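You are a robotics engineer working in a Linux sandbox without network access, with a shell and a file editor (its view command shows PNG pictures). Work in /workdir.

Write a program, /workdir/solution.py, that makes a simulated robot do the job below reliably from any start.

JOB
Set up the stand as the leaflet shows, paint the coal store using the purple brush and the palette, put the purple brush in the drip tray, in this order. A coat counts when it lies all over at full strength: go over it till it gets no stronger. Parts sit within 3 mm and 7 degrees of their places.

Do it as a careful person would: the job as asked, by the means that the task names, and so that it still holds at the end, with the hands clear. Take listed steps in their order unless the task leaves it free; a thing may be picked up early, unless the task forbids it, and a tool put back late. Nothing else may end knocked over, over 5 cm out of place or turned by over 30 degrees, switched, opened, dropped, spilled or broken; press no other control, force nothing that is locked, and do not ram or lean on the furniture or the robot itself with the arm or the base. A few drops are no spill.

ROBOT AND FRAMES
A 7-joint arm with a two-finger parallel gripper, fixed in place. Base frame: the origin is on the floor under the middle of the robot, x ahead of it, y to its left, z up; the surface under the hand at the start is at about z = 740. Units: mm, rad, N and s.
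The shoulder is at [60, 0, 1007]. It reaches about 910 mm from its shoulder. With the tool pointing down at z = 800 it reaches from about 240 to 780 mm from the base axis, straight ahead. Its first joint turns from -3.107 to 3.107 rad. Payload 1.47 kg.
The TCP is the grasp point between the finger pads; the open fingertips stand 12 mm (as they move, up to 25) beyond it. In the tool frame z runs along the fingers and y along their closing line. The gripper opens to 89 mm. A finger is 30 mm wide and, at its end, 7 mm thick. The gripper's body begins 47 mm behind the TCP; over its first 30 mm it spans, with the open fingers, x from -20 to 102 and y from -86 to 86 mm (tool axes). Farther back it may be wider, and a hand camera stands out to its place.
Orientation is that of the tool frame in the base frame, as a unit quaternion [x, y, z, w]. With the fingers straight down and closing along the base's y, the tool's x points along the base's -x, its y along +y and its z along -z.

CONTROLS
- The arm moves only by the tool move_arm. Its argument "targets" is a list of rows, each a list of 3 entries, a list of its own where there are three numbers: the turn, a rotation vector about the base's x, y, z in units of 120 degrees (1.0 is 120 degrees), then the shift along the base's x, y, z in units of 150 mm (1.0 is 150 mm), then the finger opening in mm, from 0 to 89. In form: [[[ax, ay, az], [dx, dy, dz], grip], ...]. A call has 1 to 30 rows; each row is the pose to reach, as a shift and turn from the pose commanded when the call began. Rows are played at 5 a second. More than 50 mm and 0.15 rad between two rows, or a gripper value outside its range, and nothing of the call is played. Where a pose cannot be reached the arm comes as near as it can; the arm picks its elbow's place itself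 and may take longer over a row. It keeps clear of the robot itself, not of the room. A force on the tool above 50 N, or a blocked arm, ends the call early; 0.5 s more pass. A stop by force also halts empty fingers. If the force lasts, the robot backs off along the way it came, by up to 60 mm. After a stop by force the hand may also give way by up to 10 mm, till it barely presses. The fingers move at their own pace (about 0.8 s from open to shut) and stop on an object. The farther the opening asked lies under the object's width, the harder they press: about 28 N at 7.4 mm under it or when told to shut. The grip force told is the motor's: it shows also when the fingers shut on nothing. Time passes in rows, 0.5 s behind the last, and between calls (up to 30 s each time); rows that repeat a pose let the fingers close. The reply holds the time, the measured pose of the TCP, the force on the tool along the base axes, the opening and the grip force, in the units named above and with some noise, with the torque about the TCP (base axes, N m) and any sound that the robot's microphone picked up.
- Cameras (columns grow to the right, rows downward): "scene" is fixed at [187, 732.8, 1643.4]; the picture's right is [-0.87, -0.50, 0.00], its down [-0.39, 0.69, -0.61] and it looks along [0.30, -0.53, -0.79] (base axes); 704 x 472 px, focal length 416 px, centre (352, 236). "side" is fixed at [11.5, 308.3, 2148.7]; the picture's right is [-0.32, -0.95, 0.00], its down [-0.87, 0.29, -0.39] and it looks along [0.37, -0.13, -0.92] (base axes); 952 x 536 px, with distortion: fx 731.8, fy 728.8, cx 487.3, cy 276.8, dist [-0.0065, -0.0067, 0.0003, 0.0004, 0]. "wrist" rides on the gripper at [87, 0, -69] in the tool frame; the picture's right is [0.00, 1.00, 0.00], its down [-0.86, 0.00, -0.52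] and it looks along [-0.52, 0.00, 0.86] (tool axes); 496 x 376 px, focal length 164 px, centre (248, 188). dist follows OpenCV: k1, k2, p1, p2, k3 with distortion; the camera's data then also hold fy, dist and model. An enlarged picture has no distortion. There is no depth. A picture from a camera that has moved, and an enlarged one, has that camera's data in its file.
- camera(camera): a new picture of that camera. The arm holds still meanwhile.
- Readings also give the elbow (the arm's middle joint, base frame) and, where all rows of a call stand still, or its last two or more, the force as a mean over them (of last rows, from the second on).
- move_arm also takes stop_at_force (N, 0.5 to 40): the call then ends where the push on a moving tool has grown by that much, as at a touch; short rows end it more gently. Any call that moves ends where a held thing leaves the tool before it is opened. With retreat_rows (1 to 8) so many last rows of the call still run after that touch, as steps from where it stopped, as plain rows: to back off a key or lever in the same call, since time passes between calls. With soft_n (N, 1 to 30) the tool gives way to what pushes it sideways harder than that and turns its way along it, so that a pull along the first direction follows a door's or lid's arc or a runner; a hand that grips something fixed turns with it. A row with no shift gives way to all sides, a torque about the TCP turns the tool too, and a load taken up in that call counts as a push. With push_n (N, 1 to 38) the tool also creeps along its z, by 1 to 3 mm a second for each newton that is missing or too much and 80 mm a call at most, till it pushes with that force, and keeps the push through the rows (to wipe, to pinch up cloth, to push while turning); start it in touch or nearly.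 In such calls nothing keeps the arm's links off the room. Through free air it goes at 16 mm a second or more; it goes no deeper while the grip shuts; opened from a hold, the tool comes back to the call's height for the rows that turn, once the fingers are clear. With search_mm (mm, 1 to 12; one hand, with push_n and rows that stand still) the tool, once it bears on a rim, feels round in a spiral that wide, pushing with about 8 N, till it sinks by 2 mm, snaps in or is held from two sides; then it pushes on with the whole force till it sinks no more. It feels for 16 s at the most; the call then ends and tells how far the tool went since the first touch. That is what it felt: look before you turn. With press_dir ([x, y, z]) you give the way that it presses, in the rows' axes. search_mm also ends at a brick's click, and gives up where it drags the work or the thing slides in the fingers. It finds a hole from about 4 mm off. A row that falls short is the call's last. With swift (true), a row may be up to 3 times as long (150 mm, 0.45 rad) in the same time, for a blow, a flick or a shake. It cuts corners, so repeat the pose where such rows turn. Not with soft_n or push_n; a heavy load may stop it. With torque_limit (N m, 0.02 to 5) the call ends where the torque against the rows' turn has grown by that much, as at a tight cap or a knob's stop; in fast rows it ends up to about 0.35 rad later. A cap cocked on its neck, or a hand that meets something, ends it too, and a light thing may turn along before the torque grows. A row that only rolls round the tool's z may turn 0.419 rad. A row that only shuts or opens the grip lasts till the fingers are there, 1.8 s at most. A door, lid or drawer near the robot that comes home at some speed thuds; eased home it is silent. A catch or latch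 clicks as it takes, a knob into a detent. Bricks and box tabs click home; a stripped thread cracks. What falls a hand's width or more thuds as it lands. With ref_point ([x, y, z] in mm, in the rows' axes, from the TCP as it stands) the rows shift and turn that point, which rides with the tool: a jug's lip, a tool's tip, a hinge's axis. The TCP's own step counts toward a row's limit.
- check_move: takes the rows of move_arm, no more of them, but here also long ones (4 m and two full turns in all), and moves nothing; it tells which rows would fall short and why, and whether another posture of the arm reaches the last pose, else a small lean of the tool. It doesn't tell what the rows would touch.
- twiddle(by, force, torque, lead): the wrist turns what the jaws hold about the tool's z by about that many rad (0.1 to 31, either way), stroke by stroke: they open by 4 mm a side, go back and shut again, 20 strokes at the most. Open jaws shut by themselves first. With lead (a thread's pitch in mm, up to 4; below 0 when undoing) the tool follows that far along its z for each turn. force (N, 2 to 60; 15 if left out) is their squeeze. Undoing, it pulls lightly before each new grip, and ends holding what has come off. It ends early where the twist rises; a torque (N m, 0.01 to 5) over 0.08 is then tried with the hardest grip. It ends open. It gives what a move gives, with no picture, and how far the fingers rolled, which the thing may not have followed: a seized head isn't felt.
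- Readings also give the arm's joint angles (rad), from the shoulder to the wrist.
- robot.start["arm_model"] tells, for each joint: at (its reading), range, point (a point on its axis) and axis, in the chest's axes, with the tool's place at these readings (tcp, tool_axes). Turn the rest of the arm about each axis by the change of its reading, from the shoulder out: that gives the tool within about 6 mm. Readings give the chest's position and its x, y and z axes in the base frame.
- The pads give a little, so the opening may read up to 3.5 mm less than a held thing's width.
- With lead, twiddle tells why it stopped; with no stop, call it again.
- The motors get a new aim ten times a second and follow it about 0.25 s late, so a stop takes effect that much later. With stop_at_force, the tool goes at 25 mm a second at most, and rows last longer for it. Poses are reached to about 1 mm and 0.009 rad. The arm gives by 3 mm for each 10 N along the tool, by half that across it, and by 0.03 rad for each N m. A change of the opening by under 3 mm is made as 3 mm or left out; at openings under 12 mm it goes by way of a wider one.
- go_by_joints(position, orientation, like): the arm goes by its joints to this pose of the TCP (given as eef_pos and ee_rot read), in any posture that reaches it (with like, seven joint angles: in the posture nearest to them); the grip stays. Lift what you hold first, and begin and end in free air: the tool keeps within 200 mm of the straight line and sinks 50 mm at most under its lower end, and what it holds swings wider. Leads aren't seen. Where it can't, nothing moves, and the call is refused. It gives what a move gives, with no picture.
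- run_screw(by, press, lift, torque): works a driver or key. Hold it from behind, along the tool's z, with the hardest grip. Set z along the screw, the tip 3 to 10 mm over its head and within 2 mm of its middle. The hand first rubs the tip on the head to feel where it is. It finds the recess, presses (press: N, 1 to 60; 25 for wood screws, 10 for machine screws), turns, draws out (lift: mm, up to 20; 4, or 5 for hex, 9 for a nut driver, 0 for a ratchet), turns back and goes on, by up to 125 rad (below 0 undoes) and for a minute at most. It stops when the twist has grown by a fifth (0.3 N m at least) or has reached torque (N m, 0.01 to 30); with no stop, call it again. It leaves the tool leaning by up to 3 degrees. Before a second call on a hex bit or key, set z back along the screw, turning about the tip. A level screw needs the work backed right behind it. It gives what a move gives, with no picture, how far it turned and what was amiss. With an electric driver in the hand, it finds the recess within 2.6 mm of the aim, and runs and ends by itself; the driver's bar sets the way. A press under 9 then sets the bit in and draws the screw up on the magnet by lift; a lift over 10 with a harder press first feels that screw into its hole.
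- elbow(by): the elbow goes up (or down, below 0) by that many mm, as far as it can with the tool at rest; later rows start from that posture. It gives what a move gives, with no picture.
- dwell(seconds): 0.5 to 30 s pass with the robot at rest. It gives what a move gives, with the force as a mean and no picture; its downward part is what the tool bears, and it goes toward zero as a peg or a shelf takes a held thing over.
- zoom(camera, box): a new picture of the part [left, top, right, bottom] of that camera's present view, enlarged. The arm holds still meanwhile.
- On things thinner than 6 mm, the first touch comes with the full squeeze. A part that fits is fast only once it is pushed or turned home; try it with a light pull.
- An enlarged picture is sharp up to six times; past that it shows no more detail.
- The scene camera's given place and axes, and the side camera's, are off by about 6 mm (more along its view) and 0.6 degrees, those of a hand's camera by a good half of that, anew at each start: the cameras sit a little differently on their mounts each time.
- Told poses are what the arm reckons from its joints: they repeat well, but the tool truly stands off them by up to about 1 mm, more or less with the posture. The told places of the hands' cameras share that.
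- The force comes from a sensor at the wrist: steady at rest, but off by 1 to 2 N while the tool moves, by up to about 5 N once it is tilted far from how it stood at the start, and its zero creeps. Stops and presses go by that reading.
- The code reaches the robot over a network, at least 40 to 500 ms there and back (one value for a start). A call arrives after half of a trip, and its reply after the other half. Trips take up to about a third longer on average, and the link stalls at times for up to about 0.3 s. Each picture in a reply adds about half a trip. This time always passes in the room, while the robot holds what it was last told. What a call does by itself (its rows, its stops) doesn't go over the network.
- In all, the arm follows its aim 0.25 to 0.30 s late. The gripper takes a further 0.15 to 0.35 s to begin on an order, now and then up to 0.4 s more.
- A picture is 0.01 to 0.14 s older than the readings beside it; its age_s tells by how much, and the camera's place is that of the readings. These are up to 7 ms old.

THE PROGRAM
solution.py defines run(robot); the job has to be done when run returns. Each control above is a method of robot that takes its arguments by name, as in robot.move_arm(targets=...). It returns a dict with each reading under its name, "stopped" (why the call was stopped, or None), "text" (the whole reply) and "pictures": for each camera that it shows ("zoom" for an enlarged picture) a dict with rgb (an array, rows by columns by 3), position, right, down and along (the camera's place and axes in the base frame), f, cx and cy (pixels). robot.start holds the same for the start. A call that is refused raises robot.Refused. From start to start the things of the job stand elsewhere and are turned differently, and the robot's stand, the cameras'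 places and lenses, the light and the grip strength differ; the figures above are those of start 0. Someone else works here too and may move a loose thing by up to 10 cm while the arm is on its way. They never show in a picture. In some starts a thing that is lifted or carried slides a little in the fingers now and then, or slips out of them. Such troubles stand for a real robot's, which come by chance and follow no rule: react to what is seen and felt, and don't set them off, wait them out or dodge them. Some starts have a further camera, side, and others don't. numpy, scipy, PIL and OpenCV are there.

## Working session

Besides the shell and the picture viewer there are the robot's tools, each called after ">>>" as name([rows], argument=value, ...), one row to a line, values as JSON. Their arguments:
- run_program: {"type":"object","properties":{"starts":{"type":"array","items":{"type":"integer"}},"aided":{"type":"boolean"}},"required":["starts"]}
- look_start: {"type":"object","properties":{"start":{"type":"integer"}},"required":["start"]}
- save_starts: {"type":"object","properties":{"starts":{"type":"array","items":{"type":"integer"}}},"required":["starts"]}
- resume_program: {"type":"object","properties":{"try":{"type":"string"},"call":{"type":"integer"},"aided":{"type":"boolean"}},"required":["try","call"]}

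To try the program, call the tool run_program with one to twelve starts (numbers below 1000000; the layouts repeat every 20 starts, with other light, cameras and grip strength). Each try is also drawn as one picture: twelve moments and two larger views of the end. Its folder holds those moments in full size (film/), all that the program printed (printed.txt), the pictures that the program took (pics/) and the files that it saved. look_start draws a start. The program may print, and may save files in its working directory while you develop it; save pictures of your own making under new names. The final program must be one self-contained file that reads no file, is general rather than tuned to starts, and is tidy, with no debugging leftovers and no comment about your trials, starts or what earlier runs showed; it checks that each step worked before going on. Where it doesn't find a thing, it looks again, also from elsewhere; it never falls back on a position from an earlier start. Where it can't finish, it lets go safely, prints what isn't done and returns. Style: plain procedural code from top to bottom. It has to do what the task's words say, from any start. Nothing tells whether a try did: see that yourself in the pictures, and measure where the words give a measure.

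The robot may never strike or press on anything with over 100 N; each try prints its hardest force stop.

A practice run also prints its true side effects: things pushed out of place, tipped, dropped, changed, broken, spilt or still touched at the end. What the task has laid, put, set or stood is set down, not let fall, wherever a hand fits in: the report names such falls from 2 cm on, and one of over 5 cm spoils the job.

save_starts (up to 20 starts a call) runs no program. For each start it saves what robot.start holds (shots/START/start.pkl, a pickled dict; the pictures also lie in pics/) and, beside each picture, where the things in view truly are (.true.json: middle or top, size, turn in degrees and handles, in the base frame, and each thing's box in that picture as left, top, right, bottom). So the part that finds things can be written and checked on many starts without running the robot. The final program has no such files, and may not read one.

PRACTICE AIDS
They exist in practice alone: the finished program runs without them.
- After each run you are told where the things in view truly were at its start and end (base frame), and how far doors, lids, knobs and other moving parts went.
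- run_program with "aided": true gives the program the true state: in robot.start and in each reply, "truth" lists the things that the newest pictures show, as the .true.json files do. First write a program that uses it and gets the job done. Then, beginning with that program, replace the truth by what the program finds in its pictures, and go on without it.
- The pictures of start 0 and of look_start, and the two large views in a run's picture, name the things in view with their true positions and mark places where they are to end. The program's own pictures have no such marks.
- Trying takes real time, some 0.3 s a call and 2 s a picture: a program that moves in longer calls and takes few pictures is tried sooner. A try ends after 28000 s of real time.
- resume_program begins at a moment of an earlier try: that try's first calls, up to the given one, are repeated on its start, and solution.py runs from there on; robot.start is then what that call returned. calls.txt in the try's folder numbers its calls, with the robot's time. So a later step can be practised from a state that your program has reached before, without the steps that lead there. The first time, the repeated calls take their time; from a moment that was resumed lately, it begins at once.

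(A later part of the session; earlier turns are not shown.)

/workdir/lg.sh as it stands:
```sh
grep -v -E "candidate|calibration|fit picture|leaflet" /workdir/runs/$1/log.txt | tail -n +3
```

View /workdir/runs/044_start26/film.png

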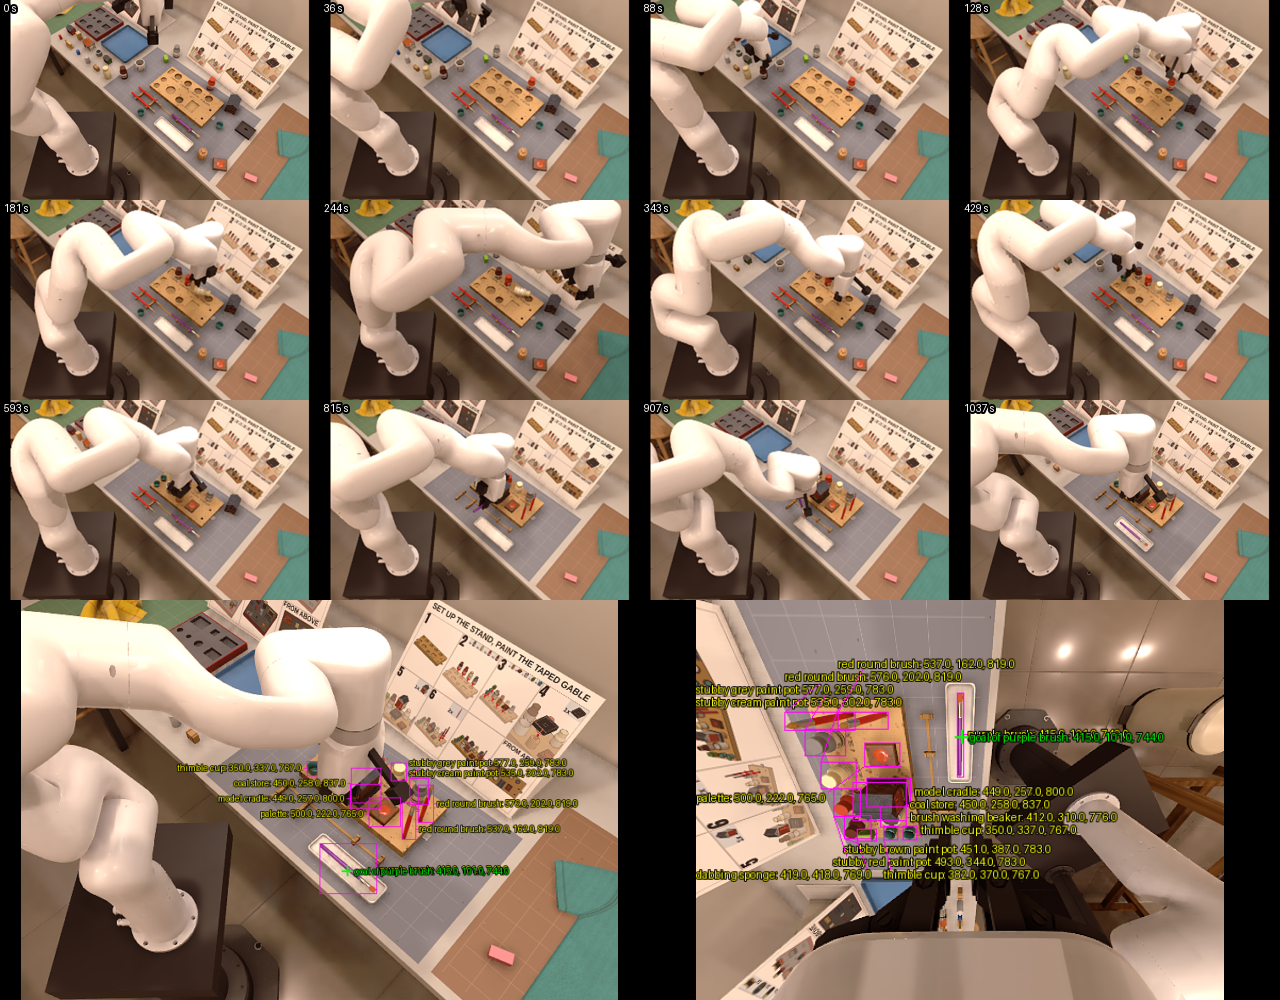

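>>> run_program(starts=[30,31,32,33,34,35,36,37,38,39], aided=true)

```text
start 30: the program ran to its end; ended at 3291 s after 1703 calls; force stops 0; side effects: none; picture: runs/045_start30/film.png
truly, at the start (base frame, mm): stubby brown paint pot middle [447.0, 517.0, 775.0], turned 83.0 degrees; stubby red paint pot middle [319.0, 618.0, 775.0], turned 102.0 degrees; stubby cream paint pot middle [292.0, 353.0, 775.0], turned -94.0 degrees; stubby grey paint pot middle [373.0, 514.0, 775.0], turned 35.0 degrees; thimble cup middle [294.0, 49.0, 753.0], turned -34.0 degrees; thimble cup middle [488.0, 30.0, 753.0], turned 53.0 degrees; brush washing beaker middle [534.0, 531.0, 764.0], turned -64.0 degrees; dabbing sponge middle [495.0, 462.0, 755.0], turned 80.0 degrees; wooden painting handle middle [431.0, 66.0, 768.0], turned -28.0 degrees; model cradle middle [522.0, -52.0, 747.0], turned 35.0 degrees; coal store middle [568.0, 61.0, 774.0], turned 86.0 degrees; palette middle [367.0, -2.0, 749.0], turned 79.0 degrees; red round brush middle [332.0, 372.0, 756.0], turned 1.0 degrees; red round brush middle [374.0, 372.0, 756.0], turned 1.0 degrees; purple brush middle [374.0, 166.0, 756.0], turned 1.0 degrees; drip tray top [317.0, 191.0, 744.0], turned -90.0 degrees
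truly, at the end (base frame, mm): stubby brown paint pot middle [542.0, 355.0, 783.0], turned 113.0 degrees; stubby red paint pot middle [542.0, 295.0, 783.0], turned 102.0 degrees; stubby cream paint pot middle [542.0, 235.0, 783.0], turned -20.0 degrees; stubby grey paint pot middle [542.0, 176.0, 783.0], turned 50.0 degrees; thimble cup middle [436.0, 391.0, 767.0], turned -63.0 degrees; thimble cup middle [482.0, 391.0, 767.0], turned 53.0 degrees; brush washing beaker middle [460.0, 328.0, 776.0], turned -80.0 degrees; dabbing sponge middle [542.0, 399.0, 769.0], turned 90.0 degrees; wooden painting handle middle [448.0, 265.0, 773.0], turned -2.0 degrees; model cradle middle [448.0, 265.0, 800.0], turned 88.0 degrees; coal store middle [448.0, 266.0, 837.0], turned -92.0 degrees; palette middle [460.0, 203.0, 765.0], turned 90.0 degrees; red round brush middle [444.0, 135.0, 819.0], turned -20.0 degrees; red round brush middle [500.0, 135.0, 819.0], turned 147.0 degrees; purple brush middle [376.0, 173.0, 757.0], turned -179.0 degrees; drip tray top [317.0, 191.0, 744.0], turned -90.0 degrees
Stopped, as too much went wrong. Not done: paint the gable, lay the purple brush in the tray.

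start 31: the program crashed; ended at 685 s after 399 calls; force stops 0; side effects: ps palette is still touched; picture: runs/045_start31/film.png
truly, at the start (base frame, mm): stubby brown paint pot middle [377.0, 596.0, 775.0], turned 80.0 degrees; stubby red paint pot middle [665.0, 595.0, 775.0], turned 73.0 degrees; stubby cream paint pot middle [294.0, 599.0, 775.0], turned -132.0 degrees; stubby grey paint pot middle [561.0, 570.0, 775.0], turned -135.0 degrees; thimble cup middle [584.0, 56.0, 753.0], turned -5.0 degrees; thimble cup middle [356.0, 140.0, 753.0], turned -95.0 degrees; brush washing beaker middle [270.0, 471.0, 764.0], turned 135.0 degrees; dabbing sponge middle [485.0, 637.0, 755.0], turned 30.0 degrees; wooden painting handle middle [634.0, 295.0, 768.0], turned 16.0 degrees; model cradle middle [461.0, 70.0, 747.0], turned 137.0 degrees; coal store middle [615.0, 130.0, 774.0], turned 62.0 degrees; palette middle [459.0, 178.0, 749.0], turned 123.0 degrees; red round brush middle [332.0, 472.0, 756.0], turned 1.0 degrees; red round brush middle [374.0, 472.0, 756.0], turned 1.0 degrees; purple brush middle [374.0, 266.0, 756.0], turned 1.0 degrees; drip tray top [306.0, 276.0, 744.0], turned -96.0 degrees
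truly, at the end (base frame, mm): stubby brown paint pot middle [542.0, 455.0, 783.0], turned 65.0 degrees; stubby red paint pot middle [542.0, 395.0, 783.0], turned 72.0 degrees; stubby cream paint pot middle [542.0, 335.0, 783.0], turned -147.0 degrees; stubby grey paint pot middle [542.0, 275.0, 783.0], turned -105.0 degrees; thimble cup middle [482.0, 491.0, 767.0], turned -50.0 degrees; thimble cup middle [436.0, 491.0, 767.0], turned -110.0 degrees; brush washing beaker middle [459.0, 427.0, 776.0], turned 165.0 degrees; dabbing sponge middle [542.0, 499.0, 769.0], turned 91.0 degrees; wooden painting handle middle [448.0, 365.0, 773.0], turned 1.0 degrees; model cradle middle [461.0, 70.0, 747.0], turned 137.0 degrees; coal store middle [615.0, 130.0, 774.0], turned 62.0 degrees; palette middle [270.0, 386.0, 833.0], turned -18.0 degrees; red round brush middle [332.0, 472.0, 756.0], turned 1.0 degrees; red round brush middle [374.0, 472.0, 756.0], turned 1.0 degrees; purple brush middle [374.0, 266.0, 756.0], turned 1.0 degrees; drip tray top [306.0, 276.0, 744.0], turned -96.0 degrees
Traceback (most recent call last):
  File "solution.py", line 1641, in run
    work()
    ~~~~^^
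  File "solution.py", line 1623, in work
    next_step()
    ~~~~~~~~~^^
  File "solution.py", line 1607, in next_step
    return put_in_place(next_part(left))
  File "solution.py", line 1596, in put_in_place
    way = make_ready(item, plan_store if item is S.store else plan_seating)
  File "solution.py", line 1294, in make_ready
    set_down(detour.place)
    ~~~~~~~~^^^^^^^^^^^^^^
  File "solution.py", line 1263, in set_down
    travel(raised(place, 40) @ inv(S.hold))
    ~~~~~~^^^^^^^^^^^^^^^^^^^^^^^^^^^^^^^^^
  File "solution.py", line 962, in travel
    stopped = play([(turn_of(T @ inv(S.tool)), (T - S.tool)[:3, 3]) for T in path[k:k + 12]])
  File "solution.py", line 207, in play
    stopped = read(S.robot.move_arm(targets=targets, **options))["stopped"]
                   ~~~~~~~~~~~~~~~~^^^^^^^^^^^^^^^^^^^^^^^^^^^^
  File "solution.py", line 1686, in g
    r = f(**k)
Refused: row 1 steps farther than a row can; nothing moved

start 32: the program ran to its end; ended at 1122 s after 543 calls; force stops 0; side effects: none; picture: runs/045_start32/film.png
truly, at the start (base frame, mm): stubby brown paint pot middle [285.0, 454.0, 775.0], turned 169.0 degrees; stubby red paint pot middle [277.0, 328.0, 775.0], turned -80.0 degrees; stubby cream paint pot middle [463.0, 487.0, 775.0], turned -147.0 degrees; stubby grey paint pot middle [363.0, 543.0, 775.0], turned 83.0 degrees; thimble cup middle [554.0, 70.0, 753.0], turned -120.0 degrees; thimble cup middle [366.0, 54.0, 753.0], turned -1.0 degrees; brush washing beaker middle [502.0, 559.0, 764.0], turned 87.0 degrees; dabbing sponge middle [300.0, 544.0, 755.0], turned 72.0 degrees; wooden painting handle middle [292.0, -19.0, 768.0], turned 168.0 degrees; model cradle middle [476.0, -40.0, 747.0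], turned 164.0 degrees; coal store middle [651.0, -18.0, 774.0], turned 158.0 degrees; palette middle [395.0, -38.0, 749.0], turned -101.0 degrees; red round brush middle [332.0, 372.0, 756.0], turned 1.0 degrees; red round brush middle [374.0, 372.0, 756.0], turned 1.0 degrees; purple brush middle [374.0, 166.0, 756.0], turned 1.0 degrees; drip tray top [290.0, 189.0, 744.0], turned -94.0 degrees
truly, at the end (base frame, mm): stubby brown paint pot middle [542.0, 355.0, 783.0], turned -101.0 degrees; stubby red paint pot middle [541.0, 295.0, 783.0], turned -35.0 degrees; stubby cream paint pot middle [542.0, 235.0, 783.0], turned -131.0 degrees; stubby grey paint pot middle [541.0, 175.0, 783.0], turned 142.0 degrees; thimble cup middle [436.0, 391.0, 767.0], turned 165.0 degrees; thimble cup middle [482.0, 391.0, 767.0], turned -61.0 degrees; brush washing beaker middle [459.0, 327.0, 776.0], turned 58.0 degrees; dabbing sponge middle [542.0, 399.0, 769.0], turned 90.0 degrees; wooden painting handle middle [448.0, 266.0, 773.0], turned 178.0 degrees; model cradle middle [448.0, 266.0, 800.0], turned -92.0 degrees; coal store middle [449.0, 266.0, 837.0], turned -92.0 degrees; palette middle [460.0, 203.0, 765.0], turned -90.0 degrees; red round brush middle [500.0, 135.0, 819.0], turned -4.0 degrees; red round brush middle [444.0, 135.0, 819.0], turned 118.0 degrees; purple brush middle [292.0, 190.0, 749.0], turned -6.0 degrees; drip tray top [292.0, 189.0, 744.0], turned -95.0 degrees

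start 33: the program ran to its end; ended at 1265 s after 593 calls; force stops 0; side effects: none; picture: runs/045_start33/film.png
truly, at the start (base frame, mm): stubby brown paint pot middle [135.0, 451.0, 775.0], turned -120.0 degrees; stubby red paint pot middle [278.0, 477.0, 775.0], turned 140.0 degrees; stubby cream paint pot middle [192.0, 400.0, 775.0], turned -147.0 degrees; stubby grey paint pot middle [377.0, 488.0, 775.0], turned 48.0 degrees; thimble cup middle [563.0, -20.0, 753.0], turned -168.0 degrees; thimble cup middle [674.0, 119.0, 753.0], turned 23.0 degrees; brush washing beaker middle [434.0, 625.0, 764.0], turned 12.0 degrees; dabbing sponge middle [325.0, 524.0, 755.0], turned -178.0 degrees; wooden painting handle middle [826.0, 212.0, 768.0], turned -173.0 degrees; model cradle middle [718.0, 230.0, 747.0], turned 155.0 degrees; coal store middle [770.0, 130.0, 774.0], turned -33.0 degrees; palette middle [668.0, 25.0, 749.0], turned 38.0 degrees; red round brush middle [325.0, 286.0, 756.0], turned 46.0 degrees; red round brush middle [355.0, 315.0, 756.0], turned 46.0 degrees; purple brush middle [501.0, 170.0, 756.0], turned 46.0 degrees; drip tray top [487.0, 111.0, 744.0], turned -47.0 degrees
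truly, at the end (base frame, mm): stubby brown paint pot middle [486.0, 422.0, 783.0], turned -165.0 degrees; stubby red paint pot middle [528.0, 380.0, 783.0], turned 95.0 degrees; stubby cream paint pot middle [571.0, 338.0, 783.0], turned -117.0 degrees; stubby grey paint pot middle [613.0, 295.0, 783.0], turned 33.0 degrees; thimble cup middle [418.0, 405.0, 767.0], turned -137.0 degrees; thimble cup middle [385.0, 373.0, 767.0], turned 52.0 degrees; brush washing beaker middle [447.0, 345.0, 776.0], turned 72.0 degrees; dabbing sponge middle [455.0, 454.0, 769.0], turned 135.0 degrees; wooden painting handle middle [483.0, 292.0, 773.0], turned 134.0 degrees; model cradle middle [483.0, 292.0, 800.0], turned 133.0 degrees; coal store middle [484.0, 292.0, 837.0], turned -47.0 degrees; palette middle [535.0, 257.0, 765.0], turned 135.0 degrees; red round brush middle [612.0, 237.0, 819.0], turned 86.0 degrees; red round brush middle [572.0, 198.0, 819.0], turned 102.0 degrees; purple brush middle [488.0, 111.0, 749.0], turned -140.0 degrees; drip tray top [488.0, 110.0, 744.0], turned -47.0 degrees

start 34: the program ran to its end; ended at 1303 s after 638 calls; force stops 0; side effects: none; picture: runs/045_start34/film.png
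truly, at the start (base frame, mm): stubby brown paint pot middle [375.0, 418.0, 775.0], turned -44.0 degrees; stubby red paint pot middle [572.0, 496.0, 775.0], turned 14.0 degrees; stubby cream paint pot middle [704.0, 442.0, 775.0], turned -2.0 degrees; stubby grey paint pot middle [541.0, 560.0, 775.0], turned 156.0 degrees; thimble cup middle [609.0, -38.0, 753.0], turned -177.0 degrees; thimble cup middle [437.0, 53.0, 753.0], turned -39.0 degrees; brush washing beaker middle [473.0, 536.0, 764.0], turned 159.0 degrees; dabbing sponge middle [397.0, 495.0, 755.0], turned 133.0 degrees; wooden painting handle middle [519.0, 47.0, 768.0], turned 57.0 degrees; model cradle middle [645.0, 40.0, 747.0], turned -102.0 degrees; coal store middle [680.0, -50.0, 774.0], turned -4.0 degrees; palette middle [446.0, -19.0, 749.0], turned 106.0 degrees; red round brush middle [432.0, 372.0, 756.0], turned 1.0 degrees; red round brush middle [474.0, 372.0, 756.0], turned 1.0 degrees; purple brush middle [474.0, 166.0, 756.0], turned 1.0 degrees; drip tray top [402.0, 191.0, 744.0], turned -93.0 degrees
truly, at the end (base frame, mm): stubby brown paint pot middle [642.0, 356.0, 783.0], turned -45.0 degrees; stubby red paint pot middle [642.0, 295.0, 783.0], turned -1.0 degrees; stubby cream paint pot middle [642.0, 235.0, 783.0], turned 57.0 degrees; stubby grey paint pot middle [642.0, 175.0, 783.0], turned -174.0 degrees; thimble cup middle [582.0, 391.0, 767.0], turned -162.0 degrees; thimble cup middle [536.0, 391.0, 767.0], turned -38.0 degrees; brush washing beaker middle [559.0, 327.0, 776.0], turned 155.0 degrees; dabbing sponge middle [642.0, 400.0, 769.0], turned 90.0 degrees; wooden painting handle middle [548.0, 265.0, 773.0], turned 88.0 degrees; model cradle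 middle [548.0, 266.0, 800.0], turned -92.0 degrees; coal store middle [548.0, 266.0, 837.0], turned -92.0 degrees; palette middle [560.0, 204.0, 765.0], turned 90.0 degrees; red round brush middle [600.0, 135.0, 819.0], turned 115.0 degrees; red round brush middle [544.0, 135.0, 819.0], turned -19.0 degrees; purple brush middle [403.0, 191.0, 749.0], turned -5.0 degrees; drip tray top [404.0, 191.0, 744.0], turned -93.0 degrees

start 35: the program ran to its end; ended at 1193 s after 578 calls; force stops 0; side effects: none; picture: runs/045_start35/film.png
truly, at the start (base frame, mm): stubby brown paint pot middle [403.0, 288.0, 775.0], turned 139.0 degrees; stubby red paint pot middle [325.0, 371.0, 775.0], turned -42.0 degrees; stubby cream paint pot middle [394.0, 530.0, 775.0], turned -64.0 degrees; stubby grey paint pot middle [450.0, 492.0, 775.0], turned -168.0 degrees; thimble cup middle [788.0, 276.0, 753.0], turned 93.0 degrees; thimble cup middle [662.0, -10.0, 753.0], turned -15.0 degrees; brush washing beaker middle [436.0, 588.0, 764.0], turned -48.0 degrees; dabbing sponge middle [311.0, 473.0, 755.0], turned -66.0 degrees; wooden painting handle middle [696.0, 430.0, 768.0], turned 165.0 degrees; model cradle middle [794.0, 173.0, 747.0], turned -42.0 degrees; coal store middle [874.0, 334.0, 774.0], turned -35.0 degrees; palette middle [702.0, 65.0, 749.0], turned 110.0 degrees; red round brush middle [431.0, 321.0, 756.0], turned 46.0 degrees; red round brush middle [461.0, 351.0, 756.0], turned 46.0 degrees; purple brush middle [607.0, 205.0, 756.0], turned 46.0 degrees; drip tray top [541.0, 168.0, 744.0], turned -47.0 degrees
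truly, at the end (base frame, mm): stubby brown paint pot middle [592.0, 458.0, 783.0], turned 139.0 degrees; stubby red paint pot middle [635.0, 415.0, 783.0], turned -72.0 degrees; stubby cream paint pot middle [677.0, 373.0, 783.0], turned 11.0 degrees; stubby grey paint pot middle [719.0, 330.0, 783.0], turned 159.0 degrees; thimble cup middle [491.0, 408.0, 767.0], turned 33.0 degrees; thimble cup middle [524.0, 440.0, 767.0], turned 0.0 degrees; brush washing beaker middle [553.0, 380.0, 776.0], turned -92.0 degrees; dabbing sponge middle [561.0, 489.0, 769.0], turned -45.0 degrees; wooden painting handle middle [589.0, 328.0, 773.0], turned -135.0 degrees; model cradle middle [589.0, 328.0, 800.0], turned -46.0 degrees; coal store middle [589.0, 328.0, 837.0], turned -46.0 degrees; palette middle [642.0, 292.0, 765.0], turned 135.0 degrees; red round brush middle [718.0, 272.0, 819.0], turned 72.0 degrees; red round brush middle [678.0, 233.0, 819.0], turned 72.0 degrees; purple brush middle [541.0, 168.0, 749.0], turned 41.0 degrees; drip tray top [541.0, 168.0, 744.0], turned -46.0 degrees

start 36: the program ran to its end; ended at 972 s after 544 calls; force stops 0; side effects: none; picture: runs/045_start36/film.png
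truly, at the start (base frame, mm): stubby brown paint pot middle [230.0, 609.0, 775.0], turned 42.0 degrees; stubby red paint pot middle [558.0, 329.0, 775.0], turned -5.0 degrees; stubby cream paint pot middle [372.0, 655.0, 775.0], turned 94.0 degrees; stubby grey paint pot middle [301.0, 668.0, 775.0], turned -57.0 degrees; thimble cup middle [327.0, 136.0, 753.0], turned -103.0 degrees; thimble cup middle [384.0, 213.0, 753.0], turned 9.0 degrees; brush washing beaker middle [269.0, 737.0, 764.0], turned 85.0 degrees; dabbing sponge middle [552.0, 408.0, 755.0], turned -12.0 degrees; wooden painting handle middle [448.0, 192.0, 768.0], turned -123.0 degrees; model cradle middle [496.0, 97.0, 747.0], turned -63.0 degrees; coal store middle [525.0, 193.0, 774.0], turned 79.0 degrees; palette middle [263.0, 121.0, 749.0], turned -90.0 degrees; red round brush middle [282.0, 522.0, 756.0], turned 1.0 degrees; red round brush middle [324.0, 522.0, 756.0], turned 1.0 degrees; purple brush middle [324.0, 316.0, 756.0], turned 1.0 degrees; drip tray top [267.0, 334.0, 744.0], turned -84.0 degrees
truly, at the end (base frame, mm): stubby brown paint pot middle [492.0, 505.0, 783.0], turned 72.0 degrees; stubby red paint pot middle [492.0, 445.0, 783.0], turned -80.0 degrees; stubby cream paint pot middle [492.0, 385.0, 783.0], turned 169.0 degrees; stubby grey paint pot middle [492.0, 325.0, 783.0], turned -72.0 degrees; thimble cup middle [386.0, 541.0, 767.0], turned -87.0 degrees; thimble cup middle [432.0, 541.0, 767.0], turned -21.0 degrees; brush washing beaker middle [409.0, 477.0, 776.0], turned 115.0 degrees; dabbing sponge middle [491.0, 549.0, 769.0], turned 90.0 degrees; wooden painting handle middle [398.0, 415.0, 773.0], turned -1.0 degrees; model cradle middle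 [398.0, 416.0, 800.0], turned -91.0 degrees; coal store middle [399.0, 416.0, 837.0], turned -91.0 degrees; palette middle [410.0, 354.0, 765.0], turned -90.0 degrees; red round brush middle [450.0, 285.0, 819.0], turned 136.0 degrees; red round brush middle [394.0, 285.0, 819.0], turned -20.0 degrees; purple brush middle [268.0, 335.0, 749.0], turned -2.0 degrees; drip tray top [268.0, 335.0, 744.0], turned -84.0 degrees

start 37: the program ran to its end; ended at 1482 s after 753 calls; force stops 0; side effects: none; picture: runs/045_start37/film.png
truly, at the start (base frame, mm): stubby brown paint pot middle [598.0, 119.0, 775.0], turned -101.0 degrees; stubby red paint pot middle [596.0, 197.0, 775.0], turned 15.0 degrees; stubby cream paint pot middle [356.0, 239.0, 775.0], turned 121.0 degrees; stubby grey paint pot middle [432.0, 167.0, 775.0], turned 69.0 degrees; thimble cup middle [296.0, -294.0, 753.0], turned -3.0 degrees; thimble cup middle [368.0, -338.0, 753.0], turned 17.0 degrees; brush washing beaker middle [438.0, 236.0, 764.0], turned -84.0 degrees; dabbing sponge middle [513.0, 221.0, 755.0], turned 45.0 degrees; wooden painting handle middle [589.0, -78.0, 768.0], turned 92.0 degrees; model cradle middle [492.0, -257.0, 747.0], turned -110.0 degrees; coal store middle [609.0, -342.0, 774.0], turned -140.0 degrees; palette middle [382.0, -261.0, 749.0], turned 83.0 degrees; red round brush middle [332.0, 72.0, 756.0], turned 1.0 degrees; red round brush middle [374.0, 72.0, 756.0], turned 1.0 degrees; purple brush middle [374.0, -134.0, 756.0], turned 1.0 degrees; drip tray top [315.0, -121.0, 744.0], turned -90.0 degrees
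truly, at the end (base frame, mm): stubby brown paint pot middle [542.0, 55.0, 783.0], turned -26.0 degrees; stubby red paint pot middle [543.0, -5.0, 783.0], turned 30.0 degrees; stubby cream paint pot middle [542.0, -65.0, 783.0], turned 77.0 degrees; stubby grey paint pot middle [542.0, -125.0, 783.0], turned 24.0 degrees; thimble cup middle [436.0, 91.0, 767.0], turned 42.0 degrees; thimble cup middle [482.0, 91.0, 767.0], turned 77.0 degrees; brush washing beaker middle [460.0, 27.0, 776.0], turned -69.0 degrees; dabbing sponge middle [542.0, 98.0, 769.0], turned 90.0 degrees; wooden painting handle middle [448.0, -35.0, 773.0], turned 179.0 degrees; model cradle middle [448.0, -35.0, 800.0], turned -91.0 degrees; coal store middle [449.0, -34.0, 837.0], turned -91.0 degrees; palette middle [460.0, -97.0, 765.0], turned 90.0 degrees; red round brush middle [500.0, -165.0, 819.0], turned 57.0 degrees; red round brush middle [444.0, -165.0, 819.0], turned 60.0 degrees; purple brush middle [312.0, -122.0, 749.0], turned 2.0 degrees; drip tray top [318.0, -121.0, 744.0], turned -88.0 degrees

start 38: the program ran to its end; ended at 1700 s after 797 calls; force stops 0; side effects: none; picture: runs/045_start38/film.png
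truly, at the start (base frame, mm): stubby brown paint pot middle [130.0, 414.0, 775.0], turned -132.0 degrees; stubby red paint pot middle [321.0, 509.0, 775.0], turned -162.0 degrees; stubby cream paint pot middle [265.0, 203.0, 775.0], turned 36.0 degrees; stubby grey paint pot middle [482.0, 611.0, 775.0], turned 34.0 degrees; thimble cup middle [667.0, 162.0, 753.0], turned 106.0 degrees; thimble cup middle [471.0, 17.0, 753.0], turned -108.0 degrees; brush washing beaker middle [221.0, 495.0, 764.0], turned -46.0 degrees; dabbing sponge middle [211.0, 391.0, 755.0], turned 119.0 degrees; wooden painting handle middle [597.0, 177.0, 768.0], turned -98.0 degrees; model cradle middle [644.0, 67.0, 747.0], turned -113.0 degrees; coal store middle [654.0, 259.0, 774.0], turned -148.0 degrees; palette middle [518.0, 70.0, 749.0], turned 161.0 degrees; red round brush middle [255.0, 286.0, 756.0], turned 46.0 degrees; red round brush middle [284.0, 315.0, 756.0], turned 46.0 degrees; purple brush middle [430.0, 170.0, 756.0], turned 46.0 degrees; drip tray top [389.0, 138.0, 744.0], turned -43.0 degrees
truly, at the end (base frame, mm): stubby brown paint pot middle [415.0, 423.0, 783.0], turned -132.0 degrees; stubby red paint pot middle [458.0, 380.0, 783.0], turned -132.0 degrees; stubby cream paint pot middle [500.0, 337.0, 783.0], turned -39.0 degrees; stubby grey paint pot middle [542.0, 295.0, 783.0], turned 18.0 degrees; thimble cup middle [315.0, 373.0, 767.0], turned -178.0 degrees; thimble cup middle [347.0, 405.0, 767.0], turned -92.0 degrees; brush washing beaker middle [377.0, 344.0, 776.0], turned -46.0 degrees; dabbing sponge middle [384.0, 453.0, 769.0], turned 135.0 degrees; wooden painting handle middle [412.0, 292.0, 773.0], turned -137.0 degrees;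 model cradle middle [413.0, 292.0, 800.0], turned -47.0 degrees; coal store middle [413.0, 293.0, 837.0], turned -47.0 degrees; palette middle [465.0, 257.0, 765.0], turned 135.0 degrees; red round brush middle [541.0, 237.0, 819.0], turned 163.0 degrees; red round brush middle [501.0, 197.0, 819.0], turned 118.0 degrees; purple brush middle [389.0, 138.0, 749.0], turned 46.0 degrees; drip tray top [391.0, 139.0, 744.0], turned -43.0 degrees

start 39: the program ran to its end; ended at 1072 s after 635 calls; force stops 0; side effects: none; picture: runs/045_start39/film.png
truly, at the start (base frame, mm): stubby brown paint pot middle [427.0, 613.0, 775.0], turned 68.0 degrees; stubby red paint pot middle [363.0, 186.0, 775.0], turned -148.0 degrees; stubby cream paint pot middle [579.0, 414.0, 775.0], turned 113.0 degrees; stubby grey paint pot middle [171.0, 400.0, 775.0], turned 103.0 degrees; thimble cup middle [549.0, -17.0, 753.0], turned 120.0 degrees; thimble cup middle [635.0, 129.0, 753.0], turned -63.0 degrees; brush washing beaker middle [359.0, 529.0, 764.0], turned 120.0 degrees; dabbing sponge middle [346.0, 445.0, 755.0], turned 172.0 degrees; wooden painting handle middle [630.0, 360.0, 768.0], turned -131.0 degrees; model cradle middle [737.0, 101.0, 747.0], turned 16.0 degrees; coal store middle [703.0, 232.0, 774.0], turned -17.0 degrees; palette middle [633.0, -8.0, 749.0], turned 85.0 degrees; red round brush middle [325.0, 286.0, 756.0], turned 46.0 degrees; red round brush middle [355.0, 315.0, 756.0], turned 46.0 degrees; purple brush middle [501.0, 170.0, 756.0], turned 46.0 degrees; drip tray top [480.0, 104.0, 744.0], turned -51.0 degrees
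truly, at the end (base frame, mm): stubby brown paint pot middle [486.0, 423.0, 783.0], turned 53.0 degrees; stubby red paint pot middle [529.0, 380.0, 783.0], turned -178.0 degrees; stubby cream paint pot middle [570.0, 338.0, 783.0], turned 58.0 degrees; stubby grey paint pot middle [613.0, 294.0, 783.0], turned 138.0 degrees; thimble cup middle [418.0, 405.0, 767.0], turned -150.0 degrees; thimble cup middle [385.0, 372.0, 767.0], turned -32.0 degrees; brush washing beaker middle [447.0, 344.0, 776.0], turned 150.0 degrees; dabbing sponge middle [454.0, 453.0, 769.0], turned 135.0 degrees; wooden painting handle middle [483.0, 292.0, 773.0], turned -137.0 degrees; model cradle middle [484.0, 292.0, 800.0], turned -47.0 degrees; coal store middle [484.0, 292.0, 837.0], turned -47.0 degrees; palette middle [536.0, 257.0, 765.0], turned 135.0 degrees; red round brush middle [572.0, 197.0, 819.0], turned 87.0 degrees; red round brush middle [612.0, 237.0, 819.0], turned 116.0 degrees; purple brush middle [480.0, 102.0, 749.0], turned 37.0 degrees; drip tray top [480.0, 103.0, 744.0], turned -51.0 degrees
```

```bash
cd /workdir; for s in 31 32 33 34 35 36 37 38 39; do echo == $s; grep -E "TROUBLE|gone|GAVE" runs/045_start$s/log.txt; done; echo; echo == 30; grep -E "TROUBLE|gone|GAVE" runs/045_start30/log.txt | head -30
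```

```text
== 31
[412.9] TROUBLE the palette slipped out of the fingers
[563.9] TROUBLE the hand met something
[597.1] TROUBLE the palette slipped out of the fingers
== 32
== 33
[210.4] TROUBLE the red brush is not where it was
== 34
[426.7] TROUBLE the beaker is not where it was
[471.5] gone? red brush
== 35
[676.4] TROUBLE the hand did not get there
== 36
== 37
[211.8] TROUBLE the cream pot slipped out of the fingers
[594.3] TROUBLE the handle is not where it was
[780.9] TROUBLE the coal store slipped out of the fingers
== 38
[126.5] TROUBLE the brown pot slipped out of the fingers
[178.9] gone? red brush
[232.6] TROUBLE the brown pot slipped out of the fingers
[282.6] gone? red brush
[282.6] gone? red brush
[478.4] TROUBLE the grey pot slipped out of the fingers
[532.0] gone? red brush
[883.1] TROUBLE the handle is turned otherwise than it seemed
[1007.5] TROUBLE the coal store slipped out of the fingers
[1057.8] gone? red brush
== 39
[408.3] TROUBLE the handle is not where it was
[488.3] TROUBLE the handle is not seen in the fingers

== 30
[428.3] TROUBLE the palette slipped out of the fingers
[1086.8] TROUBLE the brush takes no paint
[1138.2] TROUBLE the brush takes no paint
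[1343.3] TROUBLE the brush takes no paint
[1395.0] TROUBLE the brush takes no paint
[1603.2] TROUBLE the brush takes no paint
[1655.2] TROUBLE the brush takes no paint
[1861.3] TROUBLE the brush takes no paint
[1912.5] TROUBLE the brush takes no paint
[2121.6] TROUBLE the brush takes no paint
[2174.3] TROUBLE the brush takes no paint
[2381.0] TROUBLE the brush takes no paint
[2432.5] TROUBLE the brush takes no paint
[2636.3] TROUBLE the brush takes no paint
[2687.6] TROUBLE the brush takes no paint
[2901.0] TROUBLE the brush takes no paint
[2955.8] TROUBLE the brush takes no paint
[3082.7] TROUBLE there is no way to hold the purple brush
[3123.3] TROUBLE there is no way to hold the purple brush
[3166.1] TROUBLE there is no way to hold the purple brush
[3209.3] TROUBLE there is no way to hold the purple brush
[3249.1] TROUBLE there is no way to hold the purple brush
[3289.1] GAVE UP too much went wrong
```

```bash
cd /workdir && sh lg.sh 045_start31 | tail -40 | cut -c1-260
```

```text
[558.1] travel 13 rows, height 107.4 joints [-0.73  0.11  0.76  2.56  1.59  0.82 -2.54] planned [ 0.03  0.08 -0.    2.57  1.62  0.88 -2.54]
[558.1] confirm palette 0.68 [0.73 0.3  2.56] [ 4.97 -7.21 -0.24]
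[558.1]    neighbour cradle 0.63 70 229
[558.1]    neighbour coal store 0.7 296 263
[558.1]    neighbour purple brush 0.65 195 294
[558.1]    neighbour drip tray 0.83 174 299
[561.7] confirm palette 0.64 [-0.69 -0.03  0.05] [0.   0.   0.33]
[563.9] TROUBLE the hand met something
[573.9] CHECKPOINT 330 1
[573.9] plan palette 14.88 tilt -125.64 at [  0.   -10.54 -18.26] width 42 47 place [-280. -168.   26.] -0.0
[584.0]    elbow before [ 1.69 -0.82 -1.64  2.76  0.28 -0.07 -1.68] [137.9, -208.9, 1204.0] [468.4 149.5 842.1]
[586.3]    elbow after  [ 1.75 -0.11 -1.6   2.6   1.61  0.57 -2.58] [118.1, -24.9, 1297.9] [467.9 149.6 842.1] clock: 586.3 eef_pos: [467.9, 149.6, 842.1] ee_rot: [0.736, 0.53, 0.376, -0.187] wrist_force: [0.1, 0.4, 0.9] wrist_torque: [-0.12, 0.03, -0.01] widt
[586.3] travel 9 rows, height 337.7 joints [ 1.75 -0.11 -1.6   2.6   1.61  0.57 -2.58] planned [ 0.14  0.   -0.01  2.6   1.66  0.67 -2.58]
[586.3] confirm palette 0.66 [ 0.26 -0.11  0.  ] [-0.    0.    0.56]
[586.3]    neighbour cradle 0.62 124 230
[586.3]    neighbour coal store 0.68 298 267
[586.3]    neighbour purple brush 0.66 214 277
[586.3]    neighbour drip tray 0.7 174 283
[589.7] confirm palette 0.63 [-0.55 -0.12  0.08] [ 0.   0.  -0.3]
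[593.9] gripped 42.8 23.3 [-0.1, 0.1, 1.0]
[593.9]       AT palette [207.77 -48.77   8.71] tilt 0 hand [142.07 -57.94 122.71]
[597.1] TROUBLE the palette slipped out of the fingers
[606.6] CHECKPOINT 345 2
[630.0] plan palette 12.08 tilt -122.05 at [  8.12  -0.   -14.2 ] width 52 57 place [-281.39 -167.88   21.  ] -128.88
[666.4]    elbow before [ 1.88 -0.41 -1.92  2.5   0.97  0.79 -2.39] [146.9, -110.9, 1269.1] [443.7 148.4 845.2]
[667.7]    elbow after  [ 2.24 -0.22 -2.29  2.48  1.14  0.96 -2.49] [151.9, -52.9, 1285.0] [444.2 148.4 845.1] clock: 667.7 eef_pos: [444.2, 148.4, 845.1] ee_rot: [0.635, 0.603, 0.349, -0.333] wrist_force: [-0.3, -0.4, 1.1] wrist_torque: [-0.11, -0.02, -0.04] 
[668.5]    elbow before [ 2.24 -0.22 -2.29  2.48  1.14  0.96 -2.49] [151.9, -52.9, 1285.0] [444.1 148.4 845. ]
[669.5]    elbow after  [ 2.23 -0.22 -2.29  2.48  1.15  0.96 -2.51] [152.1, -54.1, 1285.0] [443.4 147.8 845. ] clock: 669.5 eef_pos: [443.4, 147.8, 845.0] ee_rot: [0.633, 0.603, 0.353, -0.333] wrist_force: [-0.1, 0.0, 1.1] wrist_torque: [-0.14, -0.01, -0.01] w
[669.5] travel 13 rows, height 337.1 joints [ 2.23 -0.22 -2.29  2.48  1.15  0.96 -2.51] planned [-0.08  0.15  0.    2.47  1.25  1.1  -2.55]
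[669.5] confirm palette 0.5 [-0.69 -0.87  0.3 ] [ 0.   -0.    0.14]
[669.5]    neighbour cradle 0.73 62 226
[669.5]    neighbour coal store 0.64 252 277
[669.5]    neighbour purple brush 0.66 176 292
[669.5]    neighbour drip tray 0.95 174 289
[673.3] confirm palette 0.55 [-0.04  0.39  0.09] [-0.   -0.    0.06]
[676.7] gripped 52.0 21.1 [-0.1, -0.3, 1.3]
[680.5]    elbow before [ 2.67 -0.1  -2.01  2.39  0.27  0.72 -1.75] [128.1, 19.0, 1296.1] [368.2 293.3 845.6]
[681.5]    elbow after  [ 2.67 -0.1  -2.01  2.39  0.28  0.72 -1.75] [128.0, 17.9, 1295.9] [368.4 293.1 845.8] clock: 681.5 eef_pos: [368.4, 293.1, 845.8] ee_rot: [0.45, 0.883, 0.062, -0.122] wrist_force: [-0.1, -0.2, -0.3] wrist_torque: [0.03, -0.01, -0.02] wi
[683.7]    elbow before [ 3.06 -0.77 -1.61  2.25 -1.21  1.35 -0.73] [269.0, 35.2, 1216.1] [252.9 392.  844.9]
[684.7]    elbow after  [ 3.06 -0.77 -1.61  2.25 -1.21  1.35 -0.74] [269.0, 35.2, 1216.1] [252.9 391.7 844.8] clock: 684.7 eef_pos: [252.9, 391.7, 844.8] ee_rot: [0.157, 0.968, -0.031, 0.191] wrist_force: [0.2, 0.4, -0.6] wrist_torque: [-0.06, 0.03, -0.04] wid
```

```bash
cd /workdir && sh lg.sh 045_start30 | grep -v neighbour | awk -F'[][]' '$2>405 && $2<640' | cut -c1-230 | head -70; echo ...; sh lg.sh 045_start30 | grep -v neighbour | awk -F'[][]' '$2>1000 && $2<1140' | cut -c1-200 | head -60
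```

```text
[406.3]       TRUTH thimble cup [-125.39  -56.     26.77] yaw 26.98 tilt 0 foot [754.0, 780.0]
[406.3]       TRUTH thimble cup [-125.38  -10.     26.77] yaw 142.98 tilt 0 foot [754.0, 780.0]
[406.3] CHECKPOINT 200 0
[406.3] plan palette 4.27 tilt 0.0 at [ 0.    0.   31.67] width 42 56 place [ 62. -32.  16.] 180.0
[406.3] plan palette 4.27 tilt 0.0 at [ 0.    0.   31.67] width 42 56 place [ 62. -32.  16.] 180.0
[414.8] travel 14 rows, height 95.2 joints [-0.09 -0.35  0.09  2.79  0.06  0.7   0.15] planned [-0.   -0.34 -0.    2.78  0.    0.7   0.19]
[414.8] confirm palette 0.93 [-0.21  0.58  0.16] [ 0.    0.   -0.19]
[420.1] confirm palette 0.94 [-0.01 -0.01  0.3 ] [0.   0.   0.04]
[425.7] gripped 42.0 20.5 [-0.4, 0.5, 0.6]
[428.3] TROUBLE the palette slipped out of the fingers
[437.8] CHECKPOINT 215 1
[477.9] plan beaker 1.75 tilt 0.0 at [-0. -0. 38.] width 44 58 place [-62. -32.  12.] -15.0
[477.9] plan beaker 1.75 tilt 0.0 at [-0. -0. 38.] width 44 58 place [-62. -32.  12.] -15.0
[519.1] travel 20 rows, height 337.1 joints [ 0.74  1.12  0.29  0.69 -0.27  1.35  0.13] planned [0.84 1.1  0.   0.71 0.   1.34 0.06]
[519.1] confirm beaker 0.95 [ 0.26 -1.34 -0.24] [ 0.  0. -0.]
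[522.7] confirm beaker 0.91 [0.37 0.62 0.19] [ 0.  0. -0.]
[528.7] gripped 43.7 20.1 [-0.6, 0.3, 0.4]
[534.2] travel 15 rows, height 112.8 joints [ 0.41  0.34  0.29  2.03 -0.13  0.8   0.25] planned [0.69 0.32 0.   2.03 0.   0.79 0.16]
[534.2] hold [0.9  0.81 0.82 0.16 0.14 0.8  0.11] 0
[534.2]    moved [ 0.   -0.14  0.17] [-0.02  0.09 -0.  ] 43.7
[534.2] stand here 0.96 [ 0.41 -0.57 -0.31]
[538.2]   free [-0.3, 0.6, -0.1] None
[541.2]   pressed 6.8 [-1.0, 0.0, 2.8] [-0.74, 0.27, 0.86] None
[544.1]   pressed 0.0 [-1.3, 0.1, 3.1] [-1.01, 0.19, 2.47] None
[544.1] seating [0. 0. 0.] [0.41 0.67 4.84] [ 0.18 -0.15  0.1 ]
[546.6] travel 7 rows, height 99.5 joints [ 0.41  0.34  0.29  2.02 -0.12  0.79  0.25] planned [0.68 0.32 0.   2.03 0.   0.79 0.15]
[546.6] hold [0.9  0.81 0.81 0.18 0.16 0.8  0.2 ] 0
[546.6]    moved [-0.01 -0.01  0.  ] [-0.    0.16  0.  ] 43.7
[546.6] stand here 0.93 [ 0.4  -0.35 -0.36]
[550.7]   free [-0.6, 0.5, -0.2] None
[553.6]   pressed 9.5 [-0.6, 0.6, -0.2] [-0.57, 0.46, -0.11] None
[556.5]   pressed 2.4 [0.0, 0.9, 0.8] [-0.72, 0.39, 1.73] None
[559.4]   pressed 0.1 [0.4, -0.2, 2.9] [-0.34, 0.16, 2.32] None
[559.4] seating [0. 0. 0.] [-0.37 -0.53  0.19] [ 0.02  0.2  -0.36]
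[559.4]       AT brush washing beaker [-62.39 -32.02  35.77] tilt 0 hand [-61.59 -32.62  48.97]
[563.5] seated 0.9 [-0.38 -0.52  0.02] [ 0.17 -0.07 -0.  ] or 0.9 [-0.46 -0.5   0.07] [ 0.18 -0.01 -0.  ]
[565.6]       TRUTH brush washing beaker [-62.39 -32.02  35.77] yaw 9.98 tilt 0 foot [752.0, 800.0]
[565.6] CHECKPOINT 280 0
[565.6] plan handle 1.85 tilt 0.0 at [-0.    0.   43.42] width 34 48 place [  0. -44.   5.] 0.0
[565.6] plan handle 1.85 tilt 0.0 at [-0.    0.   43.42] width 34 48 place [  0. -44.   5.] 0.0
[574.0] travel 13 rows, height 108.9 joints [ 0.06 -0.1   0.11  2.55  0.02  0.69 -0.73] planned [ 0.18 -0.1  -0.    2.55  0.    0.69 -0.72]
[574.0] confirm handle 0.86 [0.63 0.01 0.13] [ 0.    0.   -3.38]
[577.6] confirm handle 0.86 [ 0.25 -0.55  0.16] [0.  0.  0.7]
[584.1] gripped 33.6 20.6 [-0.7, 0.4, 0.6]
[589.5] travel 15 rows, height 103.4 joints [ 0.28  0.19  0.32  2.21 -0.09  0.75 -0.65] planned [ 0.6   0.18  0.    2.21  0.    0.75 -0.71]
[589.5] hold [0.78 0.68 0.68 0.22 0.21 0.68 0.15] 0
[589.5]    moved [-0.09 -0.1  -0.  ] [-0.05  0.01  0.07] 33.6
[589.5] stand here 1.0 [ 0.16 -0.44 -0.23]
[593.5]   free [-0.6, 0.2, 0.4] None
[596.6]   pressed 6.2 [-0.6, 0.2, 0.5] [-1.05, -0.15, 1.41] None
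[599.5]   pressed 11.6 [-0.5, 0.2, 0.2] [-0.41, 0.32, 0.18] None
[602.5]   pressed 1.1 [-0.6, -0.5, 3.5] [-0.63, -0.22, 2.97] None
[605.4]   pressed 0.0 [-0.5, -0.2, 3.5] [-0.32, -0.19, 3.31] None
[605.4] seating [0. 0. 0.] [ 0.16 -0.6   0.26] [-0.07 -0.37  0.36]
[605.4]       AT wooden painting handle [  0.61 -45.04  32.77] tilt 0 hand [  0.01 -45.34  47.67]
[609.5] seated 0.82 [ 0.37 -0.44 -0.02] [ 0.31  0.11 -2.61] or 0.82 [ 0.6  -0.52 -0.13] [ 0.25 -0.02 -1.34]
[611.9]       TRUTH wooden painting handle [  0.61 -45.04  32.77] yaw 88.98 tilt 0 foot [745.0, 802.0]
[611.9] CHECKPOINT 302 0
[611.9] plan palette 13.06 tilt -134.12 at [  0.    16.36 -13.23] width 42 47 place [-277.26 -132.48   26.  ] -20.0
[626.6] travel 24 rows, height 107.5 joints [-0.08 -0.38  0.58  2.88 -0.83  0.83  2.34] planned [ 0.46 -0.3   0.03  2.85 -0.99  0.98  2.46]
[626.6] confirm palette 0.79 [0.43 0.2  2.62] [-6.57 -5.89 -0.24]
[631.2] confirm palette 0.71 [-1.08  0.43 -2.02] [ 6.6  10.9   0.25]
[636.7] gripped 42.3 20.4 [-0.4, 0.0, 2.0]
...
[1001.3]       TRUTH palette [ 62.61 -32.06  24.77] yaw 179.98 tilt 180 foot [756.0, 774.0]
[1001.3] inspect beaker 0.96
[1001.3] inspect coal store 0.67
[1001.3] inspect red brush 0.31
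[1006.5] travel 7 rows, height 143.1 joints [ 0.29  0.11 -0.02  1.81  0.1   1.55  0.26] planned [0.28 0.11 0.   1.81 0.09 1.56 0.26]
[1006.5] seated 0.88 [ 0.22 -0.29  0.04] [-0.    0.23  0.  ] or 0.88 [ 0.35 -0.23  3.02] [ 0.43 -0.21 -0.  ]
[1008.8]       TRUTH red round brush [130.61 -48.08  78.77] yaw 69.98 tilt 0 foot [744.0, 894.0]
[1008.8]       TRUTH red round brush [130.62   7.92  78.77] yaw -123.02 tilt 0 foot [744.0, 894.0]
[1008.8] inspect red brush 0.39
[1011.7] travel 3 rows, height 250.6 joints [ 0.3  -0.05 -0.    2.01  0.09  1.52  0.28] planned [ 0.3  -0.05 -0.    2.01  0.1   1.53  0.28]
[1011.7] seated 0.85 [-0.04  0.33 -0.01] [0.03 0.27 0.  ] or 0.85 [0.01 0.43 1.51] [-0.07  0.52  0.  ]
[1013.9]       TRUTH red round brush [130.61 -48.08  78.77] yaw 69.98 tilt 0 foot [744.0, 894.0]
[1013.9]       TRUTH red round brush [130.62   7.92  78.77] yaw -123.02 tilt 0 foot [744.0, 894.0]
[1013.9] CHECKPOINT 487 0
[1013.9] plan purple brush 4.78 tilt 105.0 at [-18.57   0.    57.97] width 9.5 23.5 place [  -0.51 -218.37  115.26] -90.0
[1021.0] travel 14 rows, height 249.9 joints [ 0.18 -0.07  0.45  2.44 -0.23  0.94  2.35] planned [ 0.63 -0.07  0.    2.44 -0.26  0.94  2.37]
[1021.0] confirm purple brush 0.72 [ 0.11 -1.68 -0.05] [ 0.47 -0.12  0.  ]
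[1025.9] confirm purple brush 0.84 [-0.09 -0.11 -0.02] [-0.12 -0.11  0.  ]
[1030.7] gripped 9.5 20.6 [0.1, 0.1, 1.0]
[1032.2] hold [0.88 0.78 0.78 0.71 0.52 0.78 0.78] 0
[1032.2]    moved [-0.03  0.21 -0.48] [ 0.08  0.   -0.31] 9.5
[1046.6] travel 44 rows, height 220.4 joints [ 0.73 -0.18 -0.02  2.56 -0.52  0.71 -1.52] planned [ 0.7  -0.18  0.01  2.55 -0.51  0.71 -1.52]
[1046.6] store 0.8 [-0.63  0.05 -0.09] [-0.03 -0.05 -0.11]
[1048.6]       TRUTH coal store [ -0.39 -44.04  96.77] yaw -2.02 tilt 0 foot [803.0, 871.0]
[1048.6] easiest [0.59 1.61 1.69 1.71]
[1059.2] travel 32 rows, height 237.4 joints [ 0.48  0.27 -0.07  1.97  0.22  1.39  0.32] planned [0.41 0.27 0.   1.97 0.2  1.39 0.33]
[1059.2] hold [0.78 0.69 0.68 0.46 0.39 0.69 0.44] 0
[1059.2]    moved [ 0.05  0.   -0.14] [0.   0.01 0.01] 9.5
[1065.3] touch [ 0.51  0.48 19.25] [-0.6, 0.0, 1.4]
[1066.6] dip [ 0.54  0.58 19.05] [-1.3, 0.2, 3.3]
[1067.9] bristles [-0.82  0.14 -0.49]
[1067.9] hold [0.78 0.68 0.67 0.43 0.32 0.66 0.43] 0
[1067.9]    moved [ 0.06 -0.14  0.03] [0.04 0.07 0.16] 9.5
[1074.5] touch [ 0.71  0.85 19.33] [-0.5, 0.2, 0.8]
[1075.9] dip [ 0.75  0.95 19.14] [-1.1, 0.1, 2.9]
[1077.2] bristles [-0.75  0.16 -0.49]
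[1077.2] hold [0.79 0.71 0.71 0.45 0.44 0.72 0.41] 0
[1077.2]    moved [-0.07  0.1  -0.03] [-0.03  0.07 -0.09] 9.5
[1084.0] touch [ 0.36 -0.06 19.38] [-0.7, 0.1, 1.2]
[1085.4] dip [ 0.26  0.29 19.28] [-1.5, 0.1, 3.2]
[1086.8] bristles [-0.77  0.17 -0.49]
[1086.8] TROUBLE the brush takes no paint
[1086.8] CHECKPOINT 526 1
[1097.4] travel 32 rows, height 236.1 joints [ 0.68 -0.18  0.03  2.56 -0.5   0.71 -1.53] planned [ 0.7  -0.18  0.01  2.56 -0.51  0.71 -1.53]
[1097.4] store 0.81 [0.05 0.31 0.06] [-0.04 -0.02  0.02]
[1099.4]       TRUTH coal store [ -0.39 -44.04  96.77] yaw -2.02 tilt 0 foot [803.0, 871.0]
[1099.4] easiest [0.59 1.61 1.69 1.71]
[1110.2] travel 32 rows, height 237.16 joints [ 0.48  0.28 -0.07  1.96  0.21  1.4   0.32] planned [0.41 0.28 0.   1.97 0.2  1.39 0.32]
[1110.2] hold [0.79 0.69 0.67 0.39 0.39 0.68 0.44] 0
[1110.2]    moved [ 0.1  -0.07  0.13] [0.02 0.09 0.08] 9.5
[1116.7] touch [ 0.08  0.08 18.97] [-0.5, -0.1, 0.9]
[1118.0] dip [ 0.08  0.08 18.97] [-0.6, 0.1, 0.7]
[1119.3] bristles [-0.78  0.15 -0.52]
[1119.3] hold [0.8  0.7  0.72 0.44 0.33 0.71 0.44] 0
[1119.3]    moved [-0.03  0.02  0.02] [0.01 0.06 0.03] 9.5
[1126.2] touch [ 0.46  0.64 19.18] [-0.7, 0.0, 1.1]
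[1127.6] dip [ 0.26  0.99 19.08] [-1.3, 0.0, 3.0]
[1128.9] bristles [-0.88  0.16 -0.55]
[1128.9] hold [0.81 0.71 0.73 0.46 0.33 0.72 0.46] 0
[1128.9]    moved [-0.01  0.02  0.04] [-0.01  0.06 -0.03] 9.5
```

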